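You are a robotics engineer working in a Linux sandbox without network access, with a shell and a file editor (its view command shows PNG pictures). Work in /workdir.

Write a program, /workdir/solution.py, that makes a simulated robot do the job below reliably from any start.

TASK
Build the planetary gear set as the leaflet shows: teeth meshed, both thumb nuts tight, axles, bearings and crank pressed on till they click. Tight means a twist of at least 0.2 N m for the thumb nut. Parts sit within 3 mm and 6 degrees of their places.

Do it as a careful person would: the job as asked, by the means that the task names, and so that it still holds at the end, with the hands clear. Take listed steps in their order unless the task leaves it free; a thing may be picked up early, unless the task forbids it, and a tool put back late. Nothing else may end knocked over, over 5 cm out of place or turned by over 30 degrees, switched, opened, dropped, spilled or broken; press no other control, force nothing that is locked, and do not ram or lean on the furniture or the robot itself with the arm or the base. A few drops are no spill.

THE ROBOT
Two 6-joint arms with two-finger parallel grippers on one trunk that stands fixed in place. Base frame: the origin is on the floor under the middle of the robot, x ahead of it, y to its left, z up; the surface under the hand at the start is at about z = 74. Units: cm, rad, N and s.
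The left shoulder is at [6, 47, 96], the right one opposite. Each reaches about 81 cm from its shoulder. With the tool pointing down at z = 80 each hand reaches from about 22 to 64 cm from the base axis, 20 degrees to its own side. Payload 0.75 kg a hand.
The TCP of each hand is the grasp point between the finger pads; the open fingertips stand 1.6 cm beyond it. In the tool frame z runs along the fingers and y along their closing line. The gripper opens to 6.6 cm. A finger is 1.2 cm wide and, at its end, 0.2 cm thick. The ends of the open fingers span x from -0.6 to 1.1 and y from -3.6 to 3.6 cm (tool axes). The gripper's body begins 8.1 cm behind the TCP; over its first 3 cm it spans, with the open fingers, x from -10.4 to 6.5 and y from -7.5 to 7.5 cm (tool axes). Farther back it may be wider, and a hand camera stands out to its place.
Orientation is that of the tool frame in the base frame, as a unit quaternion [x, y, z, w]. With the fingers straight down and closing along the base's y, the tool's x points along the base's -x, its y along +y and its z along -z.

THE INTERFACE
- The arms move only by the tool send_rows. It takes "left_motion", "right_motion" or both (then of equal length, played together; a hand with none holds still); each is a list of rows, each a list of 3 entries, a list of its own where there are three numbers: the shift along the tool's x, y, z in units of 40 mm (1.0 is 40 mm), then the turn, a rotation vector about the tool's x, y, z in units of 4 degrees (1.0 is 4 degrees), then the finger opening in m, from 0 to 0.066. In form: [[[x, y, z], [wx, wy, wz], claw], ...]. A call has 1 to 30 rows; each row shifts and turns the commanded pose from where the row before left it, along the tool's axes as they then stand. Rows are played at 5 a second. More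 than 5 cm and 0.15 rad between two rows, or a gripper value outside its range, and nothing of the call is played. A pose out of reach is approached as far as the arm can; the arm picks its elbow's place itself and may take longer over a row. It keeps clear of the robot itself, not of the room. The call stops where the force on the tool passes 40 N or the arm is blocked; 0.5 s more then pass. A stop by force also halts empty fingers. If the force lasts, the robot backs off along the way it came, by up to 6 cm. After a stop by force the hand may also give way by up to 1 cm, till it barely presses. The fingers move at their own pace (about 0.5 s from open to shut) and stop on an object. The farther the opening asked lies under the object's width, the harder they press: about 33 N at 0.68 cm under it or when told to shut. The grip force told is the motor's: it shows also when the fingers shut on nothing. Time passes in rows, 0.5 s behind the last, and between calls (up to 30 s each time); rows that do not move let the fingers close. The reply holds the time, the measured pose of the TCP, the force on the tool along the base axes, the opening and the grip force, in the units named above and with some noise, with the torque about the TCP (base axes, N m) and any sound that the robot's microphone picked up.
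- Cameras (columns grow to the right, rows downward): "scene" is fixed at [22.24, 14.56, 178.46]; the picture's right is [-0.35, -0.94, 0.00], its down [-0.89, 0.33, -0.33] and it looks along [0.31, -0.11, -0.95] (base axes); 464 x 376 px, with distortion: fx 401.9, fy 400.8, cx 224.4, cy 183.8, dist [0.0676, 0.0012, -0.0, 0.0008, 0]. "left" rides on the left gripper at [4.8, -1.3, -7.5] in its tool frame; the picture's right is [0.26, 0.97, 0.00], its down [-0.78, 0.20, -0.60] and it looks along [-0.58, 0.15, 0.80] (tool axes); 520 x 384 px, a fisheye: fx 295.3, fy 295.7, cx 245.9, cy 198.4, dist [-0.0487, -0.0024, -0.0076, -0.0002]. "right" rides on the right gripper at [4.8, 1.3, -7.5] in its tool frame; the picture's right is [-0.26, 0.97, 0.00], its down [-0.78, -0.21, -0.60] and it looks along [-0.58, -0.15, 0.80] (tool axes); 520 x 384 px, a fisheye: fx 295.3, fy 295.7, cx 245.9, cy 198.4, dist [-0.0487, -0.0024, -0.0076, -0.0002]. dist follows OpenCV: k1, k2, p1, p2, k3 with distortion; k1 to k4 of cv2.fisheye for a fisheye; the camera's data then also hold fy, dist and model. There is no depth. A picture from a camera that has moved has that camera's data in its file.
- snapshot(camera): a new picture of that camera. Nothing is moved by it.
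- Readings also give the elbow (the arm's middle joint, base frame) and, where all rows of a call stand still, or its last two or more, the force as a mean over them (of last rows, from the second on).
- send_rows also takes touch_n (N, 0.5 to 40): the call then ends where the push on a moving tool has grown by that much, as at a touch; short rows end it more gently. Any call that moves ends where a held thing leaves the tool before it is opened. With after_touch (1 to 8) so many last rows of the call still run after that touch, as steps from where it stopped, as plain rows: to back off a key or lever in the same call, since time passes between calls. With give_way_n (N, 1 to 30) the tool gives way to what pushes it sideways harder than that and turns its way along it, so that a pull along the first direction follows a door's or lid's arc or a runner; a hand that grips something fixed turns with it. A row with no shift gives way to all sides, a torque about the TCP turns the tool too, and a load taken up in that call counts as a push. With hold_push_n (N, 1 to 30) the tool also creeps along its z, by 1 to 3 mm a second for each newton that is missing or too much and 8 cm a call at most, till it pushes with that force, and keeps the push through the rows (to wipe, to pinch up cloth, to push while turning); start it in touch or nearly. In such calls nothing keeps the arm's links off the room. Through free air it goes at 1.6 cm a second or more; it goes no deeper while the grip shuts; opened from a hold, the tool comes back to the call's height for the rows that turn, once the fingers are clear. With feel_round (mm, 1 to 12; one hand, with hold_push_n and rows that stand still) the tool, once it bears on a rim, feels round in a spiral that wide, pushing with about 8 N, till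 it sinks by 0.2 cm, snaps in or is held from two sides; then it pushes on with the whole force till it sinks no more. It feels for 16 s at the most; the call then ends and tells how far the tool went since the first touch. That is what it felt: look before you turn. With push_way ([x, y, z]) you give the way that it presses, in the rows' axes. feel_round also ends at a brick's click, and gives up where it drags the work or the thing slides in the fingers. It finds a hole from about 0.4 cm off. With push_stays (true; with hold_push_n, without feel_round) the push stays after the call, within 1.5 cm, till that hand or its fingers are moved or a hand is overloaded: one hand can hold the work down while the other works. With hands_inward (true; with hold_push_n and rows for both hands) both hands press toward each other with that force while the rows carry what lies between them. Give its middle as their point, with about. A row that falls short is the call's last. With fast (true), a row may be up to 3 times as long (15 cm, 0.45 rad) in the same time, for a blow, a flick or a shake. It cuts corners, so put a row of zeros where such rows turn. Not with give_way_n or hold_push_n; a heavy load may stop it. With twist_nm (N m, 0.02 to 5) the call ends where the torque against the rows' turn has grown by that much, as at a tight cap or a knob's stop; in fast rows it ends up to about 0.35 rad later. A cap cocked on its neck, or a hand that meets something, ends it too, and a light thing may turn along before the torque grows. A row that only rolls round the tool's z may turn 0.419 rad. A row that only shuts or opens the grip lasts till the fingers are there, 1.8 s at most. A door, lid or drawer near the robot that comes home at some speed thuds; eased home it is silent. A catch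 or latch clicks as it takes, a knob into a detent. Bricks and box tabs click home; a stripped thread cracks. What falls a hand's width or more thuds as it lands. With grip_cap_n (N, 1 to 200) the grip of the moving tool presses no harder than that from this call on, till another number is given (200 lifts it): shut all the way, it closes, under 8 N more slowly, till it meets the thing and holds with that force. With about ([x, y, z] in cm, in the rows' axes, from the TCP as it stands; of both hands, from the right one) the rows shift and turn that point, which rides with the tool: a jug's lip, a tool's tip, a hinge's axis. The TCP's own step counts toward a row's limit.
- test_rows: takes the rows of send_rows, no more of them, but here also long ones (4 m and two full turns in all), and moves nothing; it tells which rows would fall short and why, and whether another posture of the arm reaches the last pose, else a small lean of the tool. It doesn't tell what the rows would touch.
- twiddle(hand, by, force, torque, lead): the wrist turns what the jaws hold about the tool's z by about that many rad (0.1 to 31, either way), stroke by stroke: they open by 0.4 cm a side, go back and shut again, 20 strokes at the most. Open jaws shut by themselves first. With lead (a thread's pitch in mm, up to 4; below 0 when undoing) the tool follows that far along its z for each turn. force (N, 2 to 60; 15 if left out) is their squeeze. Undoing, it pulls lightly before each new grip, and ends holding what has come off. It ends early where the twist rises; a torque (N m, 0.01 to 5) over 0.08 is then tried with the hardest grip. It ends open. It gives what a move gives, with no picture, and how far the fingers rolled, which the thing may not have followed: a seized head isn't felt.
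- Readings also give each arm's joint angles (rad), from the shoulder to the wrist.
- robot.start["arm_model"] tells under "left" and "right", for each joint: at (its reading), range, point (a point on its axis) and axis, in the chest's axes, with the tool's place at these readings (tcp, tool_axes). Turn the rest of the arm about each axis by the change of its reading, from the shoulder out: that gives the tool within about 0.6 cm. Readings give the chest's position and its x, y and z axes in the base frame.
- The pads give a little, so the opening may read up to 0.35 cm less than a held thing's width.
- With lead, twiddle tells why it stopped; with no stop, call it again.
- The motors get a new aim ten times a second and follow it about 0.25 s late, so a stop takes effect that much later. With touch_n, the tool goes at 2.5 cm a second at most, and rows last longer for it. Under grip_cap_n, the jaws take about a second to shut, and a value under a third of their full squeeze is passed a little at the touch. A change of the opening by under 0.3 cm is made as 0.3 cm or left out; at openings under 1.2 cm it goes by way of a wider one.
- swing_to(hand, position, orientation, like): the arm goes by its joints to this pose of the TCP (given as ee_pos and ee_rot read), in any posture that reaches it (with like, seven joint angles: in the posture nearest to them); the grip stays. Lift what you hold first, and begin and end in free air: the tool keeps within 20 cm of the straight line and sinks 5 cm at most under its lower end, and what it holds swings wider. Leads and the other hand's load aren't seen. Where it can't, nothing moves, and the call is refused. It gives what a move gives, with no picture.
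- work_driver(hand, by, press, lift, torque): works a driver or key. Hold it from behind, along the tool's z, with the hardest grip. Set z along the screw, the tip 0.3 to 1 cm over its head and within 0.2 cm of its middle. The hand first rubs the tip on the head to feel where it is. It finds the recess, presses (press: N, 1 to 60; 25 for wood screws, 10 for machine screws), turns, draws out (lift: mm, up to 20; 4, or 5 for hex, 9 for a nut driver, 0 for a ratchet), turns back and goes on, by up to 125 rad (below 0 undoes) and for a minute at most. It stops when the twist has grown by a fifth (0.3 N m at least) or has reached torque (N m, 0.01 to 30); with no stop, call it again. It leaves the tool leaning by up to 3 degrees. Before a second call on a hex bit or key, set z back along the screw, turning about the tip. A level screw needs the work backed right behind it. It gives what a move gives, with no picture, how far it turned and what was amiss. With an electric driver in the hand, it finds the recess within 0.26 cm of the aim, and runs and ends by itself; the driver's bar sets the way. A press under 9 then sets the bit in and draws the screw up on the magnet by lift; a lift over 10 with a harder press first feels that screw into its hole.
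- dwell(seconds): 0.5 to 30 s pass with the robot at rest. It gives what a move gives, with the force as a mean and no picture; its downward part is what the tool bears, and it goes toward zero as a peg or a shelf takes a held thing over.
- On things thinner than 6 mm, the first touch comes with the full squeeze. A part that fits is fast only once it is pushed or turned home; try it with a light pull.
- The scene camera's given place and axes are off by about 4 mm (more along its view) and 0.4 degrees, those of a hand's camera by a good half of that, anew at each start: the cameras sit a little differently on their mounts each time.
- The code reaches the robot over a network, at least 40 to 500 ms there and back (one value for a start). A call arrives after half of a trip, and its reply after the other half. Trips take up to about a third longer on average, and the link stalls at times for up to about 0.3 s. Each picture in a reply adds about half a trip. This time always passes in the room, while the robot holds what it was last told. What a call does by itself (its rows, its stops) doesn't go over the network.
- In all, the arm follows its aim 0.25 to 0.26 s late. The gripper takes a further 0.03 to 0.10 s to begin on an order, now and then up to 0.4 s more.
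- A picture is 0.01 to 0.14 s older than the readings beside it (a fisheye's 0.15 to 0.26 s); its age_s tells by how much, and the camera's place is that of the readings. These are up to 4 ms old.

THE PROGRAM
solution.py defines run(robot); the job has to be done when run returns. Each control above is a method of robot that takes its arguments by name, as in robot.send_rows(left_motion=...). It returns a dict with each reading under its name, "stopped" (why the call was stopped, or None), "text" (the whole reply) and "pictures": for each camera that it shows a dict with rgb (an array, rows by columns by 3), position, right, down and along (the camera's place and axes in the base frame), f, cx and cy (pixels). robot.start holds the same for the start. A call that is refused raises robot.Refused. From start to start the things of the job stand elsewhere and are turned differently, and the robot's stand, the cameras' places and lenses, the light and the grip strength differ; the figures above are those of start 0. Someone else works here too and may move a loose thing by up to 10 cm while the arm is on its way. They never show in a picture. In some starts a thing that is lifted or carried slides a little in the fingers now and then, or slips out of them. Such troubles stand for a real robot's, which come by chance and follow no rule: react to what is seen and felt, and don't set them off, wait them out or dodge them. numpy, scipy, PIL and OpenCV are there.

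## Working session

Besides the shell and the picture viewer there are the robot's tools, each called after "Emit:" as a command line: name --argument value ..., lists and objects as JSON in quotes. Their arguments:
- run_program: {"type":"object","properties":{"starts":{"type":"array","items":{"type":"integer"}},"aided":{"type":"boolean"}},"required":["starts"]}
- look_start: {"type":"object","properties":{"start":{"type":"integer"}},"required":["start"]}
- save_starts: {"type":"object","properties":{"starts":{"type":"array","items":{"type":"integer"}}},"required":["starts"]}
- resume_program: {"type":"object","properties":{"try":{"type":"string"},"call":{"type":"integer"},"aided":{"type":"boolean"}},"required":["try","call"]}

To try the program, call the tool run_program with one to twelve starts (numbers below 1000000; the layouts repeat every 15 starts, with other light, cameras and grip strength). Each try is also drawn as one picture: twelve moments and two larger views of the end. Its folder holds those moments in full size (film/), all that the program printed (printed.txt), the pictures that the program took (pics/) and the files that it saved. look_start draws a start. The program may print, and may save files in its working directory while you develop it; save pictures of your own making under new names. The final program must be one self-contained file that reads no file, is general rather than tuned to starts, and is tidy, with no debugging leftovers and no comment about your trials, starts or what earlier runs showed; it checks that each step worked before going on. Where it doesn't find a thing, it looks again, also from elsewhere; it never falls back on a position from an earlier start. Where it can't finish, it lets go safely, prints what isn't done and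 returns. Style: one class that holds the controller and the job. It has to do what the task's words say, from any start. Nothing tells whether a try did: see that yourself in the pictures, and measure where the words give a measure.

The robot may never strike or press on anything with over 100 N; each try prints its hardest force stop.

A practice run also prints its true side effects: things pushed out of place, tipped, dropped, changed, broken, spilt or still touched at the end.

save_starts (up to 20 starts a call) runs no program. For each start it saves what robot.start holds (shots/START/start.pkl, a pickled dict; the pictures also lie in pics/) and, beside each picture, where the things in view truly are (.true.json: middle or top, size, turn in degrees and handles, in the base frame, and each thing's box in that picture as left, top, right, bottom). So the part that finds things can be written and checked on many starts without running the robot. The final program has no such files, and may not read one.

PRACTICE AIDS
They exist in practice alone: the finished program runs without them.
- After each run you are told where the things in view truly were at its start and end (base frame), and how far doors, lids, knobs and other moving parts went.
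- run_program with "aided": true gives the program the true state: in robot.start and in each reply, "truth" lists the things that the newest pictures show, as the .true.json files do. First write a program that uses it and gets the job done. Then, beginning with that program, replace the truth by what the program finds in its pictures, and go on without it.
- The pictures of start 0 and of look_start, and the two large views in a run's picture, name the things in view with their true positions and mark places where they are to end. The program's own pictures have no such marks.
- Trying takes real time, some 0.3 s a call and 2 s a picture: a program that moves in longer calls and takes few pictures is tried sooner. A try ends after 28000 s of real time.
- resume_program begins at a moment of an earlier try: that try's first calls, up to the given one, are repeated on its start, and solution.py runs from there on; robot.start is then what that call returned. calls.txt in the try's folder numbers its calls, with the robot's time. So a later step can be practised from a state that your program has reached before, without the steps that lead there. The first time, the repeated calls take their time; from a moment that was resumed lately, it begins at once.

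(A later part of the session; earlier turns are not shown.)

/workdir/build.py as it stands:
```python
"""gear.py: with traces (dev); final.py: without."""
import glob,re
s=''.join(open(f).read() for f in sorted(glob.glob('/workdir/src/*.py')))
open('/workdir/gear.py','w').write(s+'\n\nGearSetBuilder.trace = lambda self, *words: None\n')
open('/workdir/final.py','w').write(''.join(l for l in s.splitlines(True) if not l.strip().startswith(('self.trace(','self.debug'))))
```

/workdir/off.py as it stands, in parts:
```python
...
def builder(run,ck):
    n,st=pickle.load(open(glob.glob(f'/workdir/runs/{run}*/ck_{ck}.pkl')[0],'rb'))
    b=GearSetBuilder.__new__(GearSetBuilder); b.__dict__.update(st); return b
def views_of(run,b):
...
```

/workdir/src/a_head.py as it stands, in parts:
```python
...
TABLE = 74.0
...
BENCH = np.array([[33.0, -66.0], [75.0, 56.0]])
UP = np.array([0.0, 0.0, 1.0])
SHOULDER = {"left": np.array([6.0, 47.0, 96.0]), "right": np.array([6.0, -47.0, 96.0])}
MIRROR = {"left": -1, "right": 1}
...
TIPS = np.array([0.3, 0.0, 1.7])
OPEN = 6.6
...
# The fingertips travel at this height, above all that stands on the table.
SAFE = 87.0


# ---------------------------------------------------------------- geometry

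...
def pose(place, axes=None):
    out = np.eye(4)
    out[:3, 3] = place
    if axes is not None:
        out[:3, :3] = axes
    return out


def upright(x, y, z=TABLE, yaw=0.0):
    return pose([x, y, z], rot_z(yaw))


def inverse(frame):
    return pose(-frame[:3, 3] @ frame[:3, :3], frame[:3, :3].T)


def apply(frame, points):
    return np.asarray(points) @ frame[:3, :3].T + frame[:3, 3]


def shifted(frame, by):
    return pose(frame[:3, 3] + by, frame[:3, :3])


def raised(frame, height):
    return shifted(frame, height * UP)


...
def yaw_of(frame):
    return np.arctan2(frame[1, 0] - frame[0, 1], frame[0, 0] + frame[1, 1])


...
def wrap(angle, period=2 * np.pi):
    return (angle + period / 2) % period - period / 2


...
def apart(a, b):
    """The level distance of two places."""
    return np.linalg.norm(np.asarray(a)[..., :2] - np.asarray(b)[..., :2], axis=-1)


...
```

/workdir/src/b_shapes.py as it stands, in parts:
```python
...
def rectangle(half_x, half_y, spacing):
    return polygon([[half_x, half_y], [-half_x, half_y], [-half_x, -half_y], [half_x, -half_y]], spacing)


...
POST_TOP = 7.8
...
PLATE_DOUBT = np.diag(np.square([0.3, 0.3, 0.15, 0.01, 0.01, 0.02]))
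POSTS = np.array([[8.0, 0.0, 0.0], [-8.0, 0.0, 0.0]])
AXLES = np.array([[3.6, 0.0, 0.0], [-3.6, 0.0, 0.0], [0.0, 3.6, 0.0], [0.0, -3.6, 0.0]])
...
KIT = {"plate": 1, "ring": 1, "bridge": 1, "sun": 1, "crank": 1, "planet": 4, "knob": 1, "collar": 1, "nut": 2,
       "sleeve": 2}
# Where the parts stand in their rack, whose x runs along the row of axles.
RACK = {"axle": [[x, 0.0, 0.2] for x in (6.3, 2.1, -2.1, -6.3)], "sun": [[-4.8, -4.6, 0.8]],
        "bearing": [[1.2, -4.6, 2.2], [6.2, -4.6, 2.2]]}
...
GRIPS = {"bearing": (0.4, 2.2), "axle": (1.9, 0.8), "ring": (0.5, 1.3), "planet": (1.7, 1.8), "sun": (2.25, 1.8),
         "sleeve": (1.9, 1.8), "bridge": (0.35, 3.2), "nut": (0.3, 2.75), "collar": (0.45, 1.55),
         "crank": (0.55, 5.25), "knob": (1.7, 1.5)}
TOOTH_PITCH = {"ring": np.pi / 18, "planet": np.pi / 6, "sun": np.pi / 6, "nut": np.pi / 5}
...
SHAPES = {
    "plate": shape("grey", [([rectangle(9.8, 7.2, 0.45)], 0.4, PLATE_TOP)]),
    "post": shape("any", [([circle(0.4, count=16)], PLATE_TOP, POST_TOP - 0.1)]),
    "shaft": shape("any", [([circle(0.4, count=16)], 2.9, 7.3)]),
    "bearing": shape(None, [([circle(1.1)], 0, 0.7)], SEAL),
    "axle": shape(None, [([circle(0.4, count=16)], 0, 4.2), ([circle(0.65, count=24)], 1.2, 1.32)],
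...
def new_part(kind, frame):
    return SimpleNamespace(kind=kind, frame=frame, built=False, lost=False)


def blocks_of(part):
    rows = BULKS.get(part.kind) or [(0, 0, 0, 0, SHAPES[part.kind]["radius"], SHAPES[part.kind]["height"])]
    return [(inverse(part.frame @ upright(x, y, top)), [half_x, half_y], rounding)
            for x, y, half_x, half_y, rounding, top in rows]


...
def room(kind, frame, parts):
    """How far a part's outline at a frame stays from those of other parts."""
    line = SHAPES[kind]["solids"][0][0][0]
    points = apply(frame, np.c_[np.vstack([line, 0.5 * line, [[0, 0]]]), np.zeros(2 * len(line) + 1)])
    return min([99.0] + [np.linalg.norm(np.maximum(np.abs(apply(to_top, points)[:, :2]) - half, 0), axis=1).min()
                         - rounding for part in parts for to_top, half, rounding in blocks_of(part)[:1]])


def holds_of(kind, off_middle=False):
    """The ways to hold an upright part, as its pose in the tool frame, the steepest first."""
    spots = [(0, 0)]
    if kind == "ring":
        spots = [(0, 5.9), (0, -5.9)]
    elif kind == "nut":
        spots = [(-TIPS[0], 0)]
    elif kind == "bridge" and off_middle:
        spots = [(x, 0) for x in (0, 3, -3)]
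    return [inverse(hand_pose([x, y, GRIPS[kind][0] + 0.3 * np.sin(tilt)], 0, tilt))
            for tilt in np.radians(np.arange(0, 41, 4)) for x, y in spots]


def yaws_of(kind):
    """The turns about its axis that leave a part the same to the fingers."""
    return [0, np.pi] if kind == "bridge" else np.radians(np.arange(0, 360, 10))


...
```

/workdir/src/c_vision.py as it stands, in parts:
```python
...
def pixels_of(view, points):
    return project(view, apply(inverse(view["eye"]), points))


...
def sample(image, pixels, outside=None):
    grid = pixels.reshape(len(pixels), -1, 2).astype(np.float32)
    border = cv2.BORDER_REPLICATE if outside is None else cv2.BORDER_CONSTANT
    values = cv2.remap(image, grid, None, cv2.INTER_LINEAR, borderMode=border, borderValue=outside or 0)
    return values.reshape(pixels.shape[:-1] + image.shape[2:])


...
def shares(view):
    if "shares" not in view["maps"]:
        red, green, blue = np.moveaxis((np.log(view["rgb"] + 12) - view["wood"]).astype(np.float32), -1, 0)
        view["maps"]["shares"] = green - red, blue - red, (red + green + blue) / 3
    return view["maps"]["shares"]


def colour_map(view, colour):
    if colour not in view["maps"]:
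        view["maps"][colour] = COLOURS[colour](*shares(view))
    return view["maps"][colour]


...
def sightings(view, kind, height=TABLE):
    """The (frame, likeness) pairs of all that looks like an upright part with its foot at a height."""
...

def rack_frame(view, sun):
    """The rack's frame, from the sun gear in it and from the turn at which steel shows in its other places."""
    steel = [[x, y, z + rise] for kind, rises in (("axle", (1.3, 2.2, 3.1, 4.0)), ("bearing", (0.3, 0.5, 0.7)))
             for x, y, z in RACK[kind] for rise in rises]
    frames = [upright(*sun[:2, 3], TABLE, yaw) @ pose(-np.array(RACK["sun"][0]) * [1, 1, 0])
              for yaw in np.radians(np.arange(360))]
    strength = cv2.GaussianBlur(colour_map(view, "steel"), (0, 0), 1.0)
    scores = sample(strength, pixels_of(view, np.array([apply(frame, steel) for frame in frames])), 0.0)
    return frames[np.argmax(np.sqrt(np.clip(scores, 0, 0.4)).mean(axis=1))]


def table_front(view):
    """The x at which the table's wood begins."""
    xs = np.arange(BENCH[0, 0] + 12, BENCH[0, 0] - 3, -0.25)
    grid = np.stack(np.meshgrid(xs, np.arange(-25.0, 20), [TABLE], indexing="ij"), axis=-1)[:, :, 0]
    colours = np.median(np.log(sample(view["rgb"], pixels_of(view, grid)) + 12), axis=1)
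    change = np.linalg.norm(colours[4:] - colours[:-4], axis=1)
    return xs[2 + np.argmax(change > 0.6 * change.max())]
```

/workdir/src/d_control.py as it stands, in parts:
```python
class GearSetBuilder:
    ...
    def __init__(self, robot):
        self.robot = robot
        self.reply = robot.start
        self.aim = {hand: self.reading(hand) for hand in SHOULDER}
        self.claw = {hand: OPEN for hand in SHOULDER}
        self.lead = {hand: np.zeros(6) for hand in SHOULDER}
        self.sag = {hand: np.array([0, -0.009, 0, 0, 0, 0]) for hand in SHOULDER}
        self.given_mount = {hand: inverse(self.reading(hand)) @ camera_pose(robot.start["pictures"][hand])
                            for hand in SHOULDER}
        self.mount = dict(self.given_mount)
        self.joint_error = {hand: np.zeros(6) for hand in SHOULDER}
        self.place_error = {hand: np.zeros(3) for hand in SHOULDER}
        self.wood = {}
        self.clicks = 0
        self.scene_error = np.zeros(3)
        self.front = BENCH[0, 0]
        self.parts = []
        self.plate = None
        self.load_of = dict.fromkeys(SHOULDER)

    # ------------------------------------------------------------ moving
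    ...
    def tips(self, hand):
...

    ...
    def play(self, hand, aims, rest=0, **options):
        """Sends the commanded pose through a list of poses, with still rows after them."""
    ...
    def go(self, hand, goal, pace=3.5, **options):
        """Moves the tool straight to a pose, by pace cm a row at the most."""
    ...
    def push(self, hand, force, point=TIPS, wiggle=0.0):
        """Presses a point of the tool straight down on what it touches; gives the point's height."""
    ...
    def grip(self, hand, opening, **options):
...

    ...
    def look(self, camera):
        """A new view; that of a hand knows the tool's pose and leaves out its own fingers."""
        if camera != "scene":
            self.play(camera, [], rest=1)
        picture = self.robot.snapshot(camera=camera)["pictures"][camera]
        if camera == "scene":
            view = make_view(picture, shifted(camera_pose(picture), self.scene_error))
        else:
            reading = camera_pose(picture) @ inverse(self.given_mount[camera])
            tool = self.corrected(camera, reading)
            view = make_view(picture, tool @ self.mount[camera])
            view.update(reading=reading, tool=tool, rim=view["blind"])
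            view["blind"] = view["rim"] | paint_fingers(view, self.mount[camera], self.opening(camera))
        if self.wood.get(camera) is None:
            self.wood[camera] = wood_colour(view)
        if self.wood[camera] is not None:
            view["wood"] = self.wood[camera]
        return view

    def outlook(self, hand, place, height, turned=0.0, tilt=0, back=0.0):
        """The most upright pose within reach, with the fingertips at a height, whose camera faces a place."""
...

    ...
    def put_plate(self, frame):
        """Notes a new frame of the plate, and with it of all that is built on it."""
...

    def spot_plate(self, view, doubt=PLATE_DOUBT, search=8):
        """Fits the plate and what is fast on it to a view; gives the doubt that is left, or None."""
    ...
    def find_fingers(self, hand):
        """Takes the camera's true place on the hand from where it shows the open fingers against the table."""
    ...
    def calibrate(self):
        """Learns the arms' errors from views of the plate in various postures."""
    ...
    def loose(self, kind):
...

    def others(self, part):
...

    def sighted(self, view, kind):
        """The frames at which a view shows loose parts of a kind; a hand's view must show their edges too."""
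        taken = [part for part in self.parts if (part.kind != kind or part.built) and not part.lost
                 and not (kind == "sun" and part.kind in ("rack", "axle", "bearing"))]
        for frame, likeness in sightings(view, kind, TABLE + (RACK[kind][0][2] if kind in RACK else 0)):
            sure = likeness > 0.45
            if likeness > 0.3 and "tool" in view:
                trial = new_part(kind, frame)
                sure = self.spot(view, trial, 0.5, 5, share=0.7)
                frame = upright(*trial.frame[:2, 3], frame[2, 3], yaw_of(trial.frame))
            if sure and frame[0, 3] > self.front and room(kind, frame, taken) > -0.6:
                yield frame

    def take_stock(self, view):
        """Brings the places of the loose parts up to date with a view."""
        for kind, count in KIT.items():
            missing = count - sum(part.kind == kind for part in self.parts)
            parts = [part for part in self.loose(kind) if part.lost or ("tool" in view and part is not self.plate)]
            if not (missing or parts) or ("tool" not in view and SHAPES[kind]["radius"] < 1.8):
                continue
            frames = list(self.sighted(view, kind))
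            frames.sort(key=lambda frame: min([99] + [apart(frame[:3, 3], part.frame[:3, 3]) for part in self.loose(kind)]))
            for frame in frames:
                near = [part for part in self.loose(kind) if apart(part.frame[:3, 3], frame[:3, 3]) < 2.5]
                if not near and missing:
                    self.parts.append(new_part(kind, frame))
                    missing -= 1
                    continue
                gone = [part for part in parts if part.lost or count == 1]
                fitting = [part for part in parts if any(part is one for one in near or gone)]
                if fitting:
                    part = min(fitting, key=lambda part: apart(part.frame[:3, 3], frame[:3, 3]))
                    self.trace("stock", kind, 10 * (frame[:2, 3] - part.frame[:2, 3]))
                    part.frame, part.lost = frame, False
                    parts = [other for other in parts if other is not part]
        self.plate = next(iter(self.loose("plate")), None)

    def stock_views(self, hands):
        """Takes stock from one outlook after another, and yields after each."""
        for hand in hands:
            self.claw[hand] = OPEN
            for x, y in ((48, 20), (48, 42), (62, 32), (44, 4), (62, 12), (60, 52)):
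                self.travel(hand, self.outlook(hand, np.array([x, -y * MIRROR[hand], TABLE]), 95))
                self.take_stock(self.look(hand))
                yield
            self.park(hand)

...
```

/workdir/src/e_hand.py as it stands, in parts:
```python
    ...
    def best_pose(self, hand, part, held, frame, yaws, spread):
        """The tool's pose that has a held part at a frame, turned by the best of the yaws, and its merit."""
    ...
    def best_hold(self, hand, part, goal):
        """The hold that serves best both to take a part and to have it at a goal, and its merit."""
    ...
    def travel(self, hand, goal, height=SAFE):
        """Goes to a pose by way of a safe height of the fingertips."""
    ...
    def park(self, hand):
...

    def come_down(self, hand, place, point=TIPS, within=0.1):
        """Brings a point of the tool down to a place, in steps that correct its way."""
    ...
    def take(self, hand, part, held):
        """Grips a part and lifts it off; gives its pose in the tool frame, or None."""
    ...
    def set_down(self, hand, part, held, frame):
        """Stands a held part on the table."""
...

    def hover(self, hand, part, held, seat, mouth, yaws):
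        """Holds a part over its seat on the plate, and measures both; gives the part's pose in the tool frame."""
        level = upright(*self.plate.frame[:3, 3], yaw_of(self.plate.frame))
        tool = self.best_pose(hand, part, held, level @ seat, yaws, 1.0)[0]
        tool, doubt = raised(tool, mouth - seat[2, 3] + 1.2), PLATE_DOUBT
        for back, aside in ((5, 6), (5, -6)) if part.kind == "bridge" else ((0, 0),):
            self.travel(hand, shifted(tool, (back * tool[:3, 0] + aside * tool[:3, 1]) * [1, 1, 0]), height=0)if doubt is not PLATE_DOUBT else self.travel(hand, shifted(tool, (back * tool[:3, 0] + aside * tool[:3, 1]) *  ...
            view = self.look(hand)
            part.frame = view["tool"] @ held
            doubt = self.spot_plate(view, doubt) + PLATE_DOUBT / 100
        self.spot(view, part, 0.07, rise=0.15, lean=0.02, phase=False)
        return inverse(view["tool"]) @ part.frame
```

View /workdir/v/b.png

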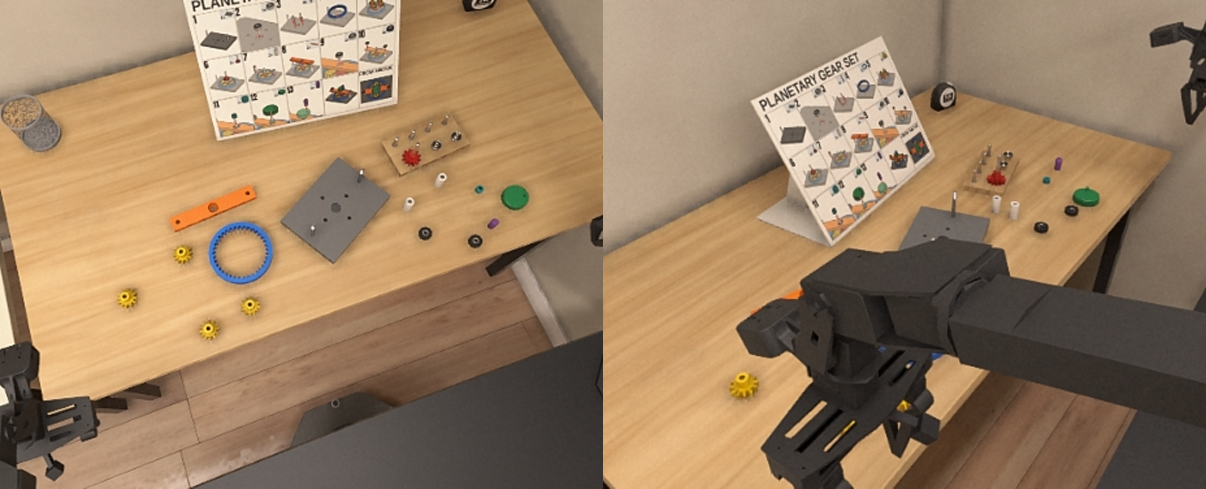

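```bash
cd /workdir && python3 - <<'E'
s=open('/workdir/src/c_vision.py').read()
a=s.index('def rack_frame')
s=s[:a]+'''def rack_frame(view, sun):
    """The rack's frame, from the sun gear in it and the turn at which steel shows in its other places, or None."""
    steel = [[[x, y, z + share * SHAPES[kind]["height"]] for share in (0.35, 0.55, 0.75, 0.95)]
             for kind in ("axle", "bearing") for x, y, z in RACK[kind]]
    frames = [upright(*sun[:2, 3], TABLE, yaw) @ pose(-np.array(RACK["sun"][0]) * [1, 1, 0])
              for yaw in np.radians(np.arange(360))]
    strength = cv2.GaussianBlur(np.where(view["blind"] == 0, colour_map(view, "steel"), 0), (0, 0), 1.5)
    scores = sample(strength, pixels_of(view, np.array([apply(frame, steel) for frame in frames])), 0.0)
    scores = np.clip(scores, 0, 0.3).mean(axis=2)
    best = np.argmax(scores.sum(axis=1))
    return frames[best] if np.count_nonzero(scores[best] > 0.12) >= 4 else None


def table_front(view):
    """The least x up to which a view shows the table's wood."""
    xs = np.arange(BENCH[0, 0] + 15, BENCH[0, 0] - 2, -0.25)
    pixels = pixels_of(view, np.stack(np.meshgrid(xs, np.arange(-40.0, 30), [TABLE], indexing="ij"), axis=-1)[:, :, 0])
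    green, blue, light = (sample(share, pixels) for share in shares(view))
    wood = (np.abs(green) < 0.08) & (np.abs(blue) < 0.16) & (light > -0.4) & (sample(view["blind"], pixels, 255) == 0)
    counts = wood.sum(axis=1)
    ended = np.flatnonzero((counts[4:] < 0.5 * counts[:-4]) | (counts[4:] < 8))
    return xs[3 + ended[0]] if len(ended) else xs[0]
'''
open('/workdir/src/c_vision.py','w').write(s)
s=open('/workdir/src/d_control.py').read()
s=s.replace("self.front = BENCH[0, 0]","self.front = BENCH[1, 0]")
s=s.replace('''        if camera != "scene":
            self.play(camera, [], rest=1)
        picture = self.robot.snapshot(camera=camera)["pictures"][camera]
''','''        if camera != "scene":
            self.play(camera, [], rest=1)
        picture = self.robot.snapshot(camera=camera)["pictures"][camera]
''')
s=s.replace('''if sure and frame[0, 3] > self.front and room''','''if sure and room''')
s=s.replace('''        self.plate = next(iter(self.loose("plate")), None)
''','''        self.plate = next(iter(self.loose("plate")), None)
        if self.loose("sun") and not self.loose("rack") and "tool" in view:
            rack = rack_frame(view, self.loose("sun")[0].frame)
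            if rack is not None:
                self.parts.append(new_part("rack", rack))
                self.parts += [new_part(kind, rack @ pose(at)) for kind in ("axle", "bearing") for at in RACK[kind]]
''')
a=s.index('    def stock_views')
s=s[:a]+'''    def search(self, hands, done, least=0):
        """Takes stock from one outlook after another, at least so many a hand, till done() holds."""
        for hand in hands:
            self.claw[hand] = OPEN
            for count, (x, y) in enumerate(((48, 20), (48, 42), (62, 32), (44, 4), (62, 12), (60, 52), (68, 38))):
                if count >= least and done():
                    break
                self.travel(hand, self.outlook(hand, np.array([x, -y * MIRROR[hand], TABLE]), 95))
                view = self.look(hand)
                self.take_stock(view)
                self.front = min(self.front, table_front(view))
                self.trace("front", table_front(view))
            self.park(hand)
        return done()

    def unseen(self, kinds):
        return [kind for kind in kinds if len(self.loose(kind)) < KIT.get(kind, 1)]

    def set_up(self):
        """Finds all parts and learns the errors of the arms and the cameras."""
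        self.take_stock(self.look("scene"))
        for hand in SHOULDER:
            self.find_fingers(hand)
            self.park(hand)
        self.take_stock(self.look("scene"))
        if self.plate is None and not self.search(SHOULDER, lambda: self.plate is not None):
            raise RuntimeError("the base plate is nowhere to be seen")
        before = self.plate.frame[:3, 3]
        self.calibrate()
        self.scene_error = self.plate.frame[:3, 3] - before
        for part in self.others(self.plate):
            part.frame = shifted(part.frame, self.scene_error)
        self.front = BENCH[1, 0]
        self.search(["left"], lambda: not self.unseen(["ring", "bridge", "planet"]), least=3)
        self.search(["right"], lambda: not self.unseen([*KIT, "rack"]), least=4)
        if self.unseen([*KIT, "rack"]) and not self.search(SHOULDER, lambda: not self.unseen([*KIT, "rack"])):
            raise RuntimeError("not to be seen: " + ", ".join(self.unseen([*KIT, "rack"])))
'''
s=s.replace('''                parts = [other for other in parts if other is not part]''','''                parts = [other for other in parts if other is not part]''')
s=s.replace('''        self.load_of = dict.fromkeys(SHOULDER)
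''','')
open('/workdir/src/d_control.py','w').write(s)

s=open('/workdir/src/b_shapes.py').read()
s=s.replace('''"knob": (1.7, 1.5)}''','''"knob": (1.7, 1.5), "post": (3.3, 0.8)}''')
s=s.replace('''

def holds_of(''','''

def outline_on_table(part):
    """Points round the room that a part takes up, and how far it reaches beyond them."""
    to_top, half, rounding = blocks_of(part)[0]
    line = rectangle(*half, 2.0) if any(half) else np.zeros((1, 2))
    return apply(inverse(to_top), np.c_[line, np.zeros(len(line))])[:, :2], rounding


def plate_points(states, points):
    """Where points of the plate are at each of its states (x, y, yaw), all as complex numbers."""
    return (states[..., :1] + 1j * states[..., 1:2]) + np.exp(1j * states[..., 2:]) * (points[:, 0] + 1j * points[:, 1])


def plate_gap(states, part):
    """How far the plate stays from a part, over the states along the second last axis."""
    points, rounding = outline_on_table(part)
    local = (points @ [1, 1j] - (states[..., :1] + 1j * states[..., 1:2])) * np.exp(-1j * states[..., 2:])
    beyond = np.abs([local.real, local.imag]).T - PLATE_CORNERS[0]
    return (np.linalg.norm(np.maximum(beyond, 0), axis=-1) + np.minimum(beyond.max(axis=-1), 0)).T.min(axis=(-1, -2)) - rounding


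def pulled(states, side, goal):
    """The plate's states on its way while the post on one side (1 or -1) is pulled straight to a goal."""
    arm = side * POSTS[0, 0]
    yaw = states[:, 2]
    post = states[:, 0] + 1j * states[:, 1] + arm * np.exp(1j * yaw)
    step, way = (goal - post) / 6, []
    for _ in range(6):
        post, yaw = post + step, yaw + side * (step * np.exp(-1j * yaw)).imag / TRAIL
        middle = post - arm * np.exp(1j * yaw)
        way.append(np.c_[middle.real, middle.imag, yaw])
    return np.stack(way, axis=1)


def holds_of(''',1)
s=s.replace('''POSTS = np.array''','''PLATE_CORNERS = np.array([[9.8, 7.2], [-9.8, 7.2], [-9.8, -7.2], [9.8, -7.2]])
# The plate follows a post that is pulled as a trailer of this length does.
TRAIL = 24.0
POSTS = np.array''')
open('/workdir/src/b_shapes.py','w').write(s)

s=open('/workdir/src/e_hand.py').read()
a=s.index('    def hover')
s=s[:a]+'''    def measure_plate(self, view, doubt=PLATE_DOUBT):
        """Fits the plate to a view, if need be from farther off; gives the doubt that is left."""
        for scale, search in ((1, 8), (16, 30), (50, 60)):
            left = self.spot_plate(view, doubt * scale, search)
            if left is not None:
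                return left
        raise RuntimeError("the base plate isn't where it was")

    def level_plate(self):
        self.put_plate(upright(*self.plate.frame[:2, 3], TABLE, yaw_of(self.plate.frame)))

    def hover(self, hand, part, held, seat, mouth, yaws):
        """Holds a part over its seat on the plate, and measures both; gives the part's pose in the tool frame."""
        self.level_plate()
        tool = raised(self.best_pose(hand, part, held, self.plate.frame @ seat, yaws, 1.0)[0], mouth - seat[2, 3] + 1.2)
        doubt = PLATE_DOUBT
        for back, aside in ((5, 6), (5, -6)) if part.kind == "bridge" else ((0, 0),):
            self.travel(hand, shifted(tool, (back * tool[:3, 0] + aside * tool[:3, 1]) * [1, 1, 0]))
            view = self.look(hand)
            part.frame = view["tool"] @ held
            doubt = self.measure_plate(view, doubt) + PLATE_DOUBT / 100
        self.spot(view, part, 0.07, rise=0.15, lean=0.02, phase=False)
        return inverse(view["tool"]) @ part.frame
'''
open('/workdir/src/e_hand.py','w').write(s)
E
cat > src/f_site.py <<'E'

    # ------------------------------------------------------------ bringing the plate within reach

    def plate_state(self):
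        return np.r_[self.plate.frame[:2, 3], yaw_of(self.plate.frame)]

    def site_fault(self, states):
        """By how much the plate's posts lie beyond the upright right hand, or its corners over the table's edge."""
        farthest = np.abs(plate_points(states, POSTS) - complex(*SHOULDER["right"][:2])).max(axis=-1)
        return np.maximum(farthest - UPRIGHT_REACH, self.front - plate_points(states, PLATE_CORNERS).real.min(axis=-1))

    def plan_pulls(self, count=5000):
        """Tries series of pulls at the posts; gives the best one's first post and goal, and the ways of its pulls."""
        draw, shoulder = np.random.default_rng(0).uniform, complex(*SHOULDER["right"][:2])
        azimuth = draw(0.45, 0.85, count)
        middle = shoulder + draw(47, 55, count) * np.exp(1j * azimuth)
        axis = POSTS[0, 0] * np.exp(1j * (azimuth + draw(-2.6, -1.0, count)))
        axis *= np.sign((axis * np.exp(-1j * self.plate_state()[2])).real)
        side = np.sign(draw(-1, 1, count))
        states, cost, ways, plans = np.tile(self.plate_state(), (count, 1)), np.zeros(count), [], []
        gaps = {id(part): np.full(count, 9.0) for part in self.others(self.plate) if part.kind not in RACK}
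        for number in range(3):
            post = states[:, 0] + 1j * states[:, 1] + side * POSTS[0, 0] * np.exp(1j * states[:, 2])
            goal = post + (middle + side * axis - post) * np.minimum(draw(0.4, 1.6 + number, count), 1.1)
            first = first if number else (side, goal)
            ways.append(pulled(states, side, goal))
            states, side, far = ways[-1][:, -1], -side, np.abs(post - shoulder)
            cost = cost + 1 + 0.03 * np.abs(goal - post) + 0.1 * np.maximum(far - UPRIGHT_REACH, 0) + 99 * (far > 69)
            cost += 10 * np.maximum(self.front - plate_points(ways[-1], PLATE_CORNERS).real.min(axis=(1, 2)), 0)
            total = cost + 10 * np.maximum(self.site_fault(states) + 0.8, 0)
            for part in self.others(self.plate):
                if id(part) in gaps:
                    gaps[id(part)] = np.minimum(gaps[id(part)], plate_gap(ways[-1], part))
                    lack = np.maximum(CLEAR - gaps[id(part)], 0)
                    total += 2.5 * (lack > 0) if part.kind in SMALL else 3 * lack ** 2
            best = np.argmin(total)
            plans.append((total[best], int(first[0][best] < 0), first[1][best], [way[best] for way in ways]))
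        self.trace("plan", [round(plan[0], 1) for plan in plans])
        return min(plans, key=lambda plan: plan[0])[1:]

    def put_aside(self, part, ways):
        """Moves a small part to a free place off the plate's ways."""
        def worth(place):
            free = min(room(part.kind, place, self.others(part)), plate_gap(np.vstack(ways), new_part(part.kind, place)) - 1)
            return min(free, 3.5) - 0.03 * apart(place[:3, 3], part.frame[:3, 3])

        span = [other.frame[1, 3] for other in self.parts]
        places = [upright(x, y) for x in np.arange(self.front + 3.5, 62) for y in np.arange(min(span) - 2, -10)
                  if 36 < apart([x, y], SHOULDER["right"]) < UPRIGHT_REACH - 1]
        place = max(places, key=worth)
        held = self.pick("right", part, place)
        self.set_down("right", part, held, place)

    def pull(self, index, goal):
        """Draws the plate over the table by one of its posts."""
        hand, post = "right", new_part("post", self.plate.frame @ pose(POSTS[index]))
        end = upright(goal.real, goal.imag, TABLE, yaw_of(post.frame))
        held = self.best_hold(hand, post, end)[0]
        self.claw[hand] = 3.0
        tool = self.best_pose(hand, post, held, post.frame, yaws_of("post"), 1.8)[0]
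        self.travel(hand, raised(tool, POST_TOP + 1 - GRIPS["post"][0]))
        self.measure_plate(self.look(hand))
        spot = apply(self.plate.frame, POSTS[index] + GRIPS["post"][0] * UP)
        self.go(hand, shifted(tool, spot + 1.0 * UP - apply(tool, TIPS)), pace=1.5)
        self.come_down(hand, spot, within=0.2)
        if abs(self.grip(hand, 0) - GRIPS["post"][1]) < 0.4:
            self.go(hand, shifted(self.tool(hand), (end[:3, 3] - spot) * [1, 1, 0]), pace=0.8, free=False, rest=1)
            self.trace("pulled", self.tips(hand) - end[:3, 3], self.reply[hand + "_force"])
            reached = self.tips(hand)[:2] @ [1, 1j]
            x, y, yaw = pulled(self.plate_state()[None], 1 - 2 * index, reached)[0, -1]
            self.put_plate(upright(x, y, TABLE, yaw))
            self.push(hand, 0)
        self.grip(hand, 3.0)
        self.go(hand, raised(self.tool(hand), 6), pace=1.5)
        self.claw[hand] = OPEN
        self.travel(hand, self.outlook(hand, self.plate.frame[:3, 3], 90))
        view = self.look(hand)
        for frame, likeness in sightings(view, "plate")[:1]:
            self.trace("blob", likeness, frame[:2, 3] - self.plate.frame[:2, 3], np.degrees(wrap(yaw_of(frame) - yaw_of(self.plate.frame), np.pi)))
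        before = self.plate.frame
        for turned in (0, 0.15, -0.15, 0.3, -0.3):
            self.put_plate(before @ pose(POSTS[index]) @ upright(0, 0, 0, turned) @ pose(-POSTS[index]))
            if self.spot_plate(view, np.diag(np.square([0.8, 0.8, 0.15, 0.01, 0.01, 0.1])), 16) is not None:
                break
        self.measure_plate(view)
        self.level_plate()
        self.trace("plate", self.plate_state() * [1, 1, 57.3], "off by", np.degrees(yaw_of(self.plate.frame) - yaw_of(before)), self.site_fault(self.plate_state()))
        self.take_stock(view)

    def bring_plate_near(self):
        for _ in range(9):
            if self.site_fault(self.plate_state()) < 0:
                return
            index, goal, ways = self.plan_pulls()
            for part in self.others(self.plate):
                if part.kind in SMALL and plate_gap(ways[0], part) < CLEAR:
                    self.put_aside(part, ways)
            self.pull(index, goal)
        raise RuntimeError("the base plate can't be brought within reach")

    def pick(self, hand, part, goal):
        for _ in range(3):
            held = self.take(hand, part, self.best_hold(hand, part, goal)[0])
            if held is not None:
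                return held
            part.lost = True
            self.travel(hand, self.outlook(hand, part.frame[:3, 3], 95))
            self.take_stock(self.look(hand))
            if part.lost and not self.search([hand], lambda: not part.lost):
                break
        raise RuntimeError("the " + part.kind + " can't be found")
E
python3 - <<'E'
s=open('/workdir/src/b_shapes.py').read()
s=s.replace('''# Where the parts stand in their rack''','''# The parts that are put aside when they come nearer than CLEAR to the plate's way.
SMALL = ("crank", "knob", "collar", "nut", "sleeve")
CLEAR = 1.6
# Where the parts stand in their rack''')
open('/workdir/src/b_shapes.py','w').write(s)
s=open('/workdir/src/a_head.py').read()
s=s.replace('''SAFE = 87.0
''','''SAFE = 87.0
# How far from its shoulder a hand works well with its fingers straight down.
UPRIGHT_REACH = 56.8
''')
open('/workdir/src/a_head.py','w').write(s)
E
python3 build.py; cat > plan.py <<'E'
from off import *
import time
b=builder('032_start0','setup'); b.trace=print; t=time.time()
i,g,ways=b.plan_pulls(); print(i,g,[w[-1]*[1,1,57.3] for w in ways],time.time()-t)
print([(p.kind,round(plate_gap(np.vstack(ways),p),1)) for p in b.others(b.plate) if p.kind not in RACK])
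V=views_of('032_start0',b)
for m in V:
    v=m()
    if v['cam']!='scene':
        r=rack_frame(v,b.loose('sun')[0].frame); print(v['cam'],v['n'],table_front(v),None if r is None else round(np.degrees(yaw_of(r))),end=' | ')
E
python3 plan.py
```

```text
plan [np.float64(7.4), np.float64(8.5), np.float64(9.6)]
0 (47.03751026587651-28.690442841212985j) [array([  48.64,  -20.85, -101.58])] 0.15990138053894043
[('ring', np.float64(5.9)), ('bridge', np.float64(8.6)), ('crank', np.float64(12.6)), ('planet', np.float64(34.6)), ('planet', np.float64(21.4)), ('planet', np.float64(16.1)), ('planet', np.float64(25.2)), ('rack', np.float64(1.7)), ('knob', np.float64(7.9)), ('collar', np.float64(7.7)), ('nut', np.float64(2.5)), ('nut', np.float64(-7.2)), ('sleeve', np.float64(-3.9)), ('sleeve', np.float64(2.4))]
left 3 47.25 None | right 7 47.25 None | left 12 38.25 None | left 15 40.5 None | left 18 37.5 None | left 21 38.5 None | left 24 38.5 None | right 29 47.25 158 | right 32 47.25 None | right 35 42.0 None | right 38 47.25 -27 | right 41 47.25 None | left 45 37.75 None | left 48 36.75 None | left 51 46.5 None | left 54 36.25 None | left 57 39.5 None | left 60 47.25 None | right 64 44.5 38 | right 67 47.25 None | right 70 47.25 -86 | right 73 40.75 -7 | right 76 47.25 -84 | right 79 47.25 174 | 
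```

```bash
cd /workdir; wc -l src/*; ls; ls runs | tail -20
```

```text
  167 src/a_head.py
  212 src/b_shapes.py
  363 src/c_vision.py
  394 src/d_control.py
  210 src/e_hand.py
  111 src/f_site.py
 1457 total
__pycache__
an1.py
ba.py
build.py
cal0.py
crank.py
crop.py
dev.py
devrun.py
dims.py
dims2.py
final.py
fing.py
fit0.py
gear.py
geo.py
handview.py
j2.py
j3.py
joints.py
kin.py
knob.py
maps.py
mont.py
nut.py
off.py
ortho.py
pics
plan.py
plotsweep.py
runs
shots
solution.py
src
start0
surv.py
t1.py
t2.py
up.py
v
vis.py
014_start2
015_start2
016_start2
017_start2
018_start2
019_start2
020_start2
021_start2
022_start2
023_start2
024_start2
025_start2
026_start2
027_start2
028_start2
029_start2
030_start2
031_start2
032_start0
032_start9
```

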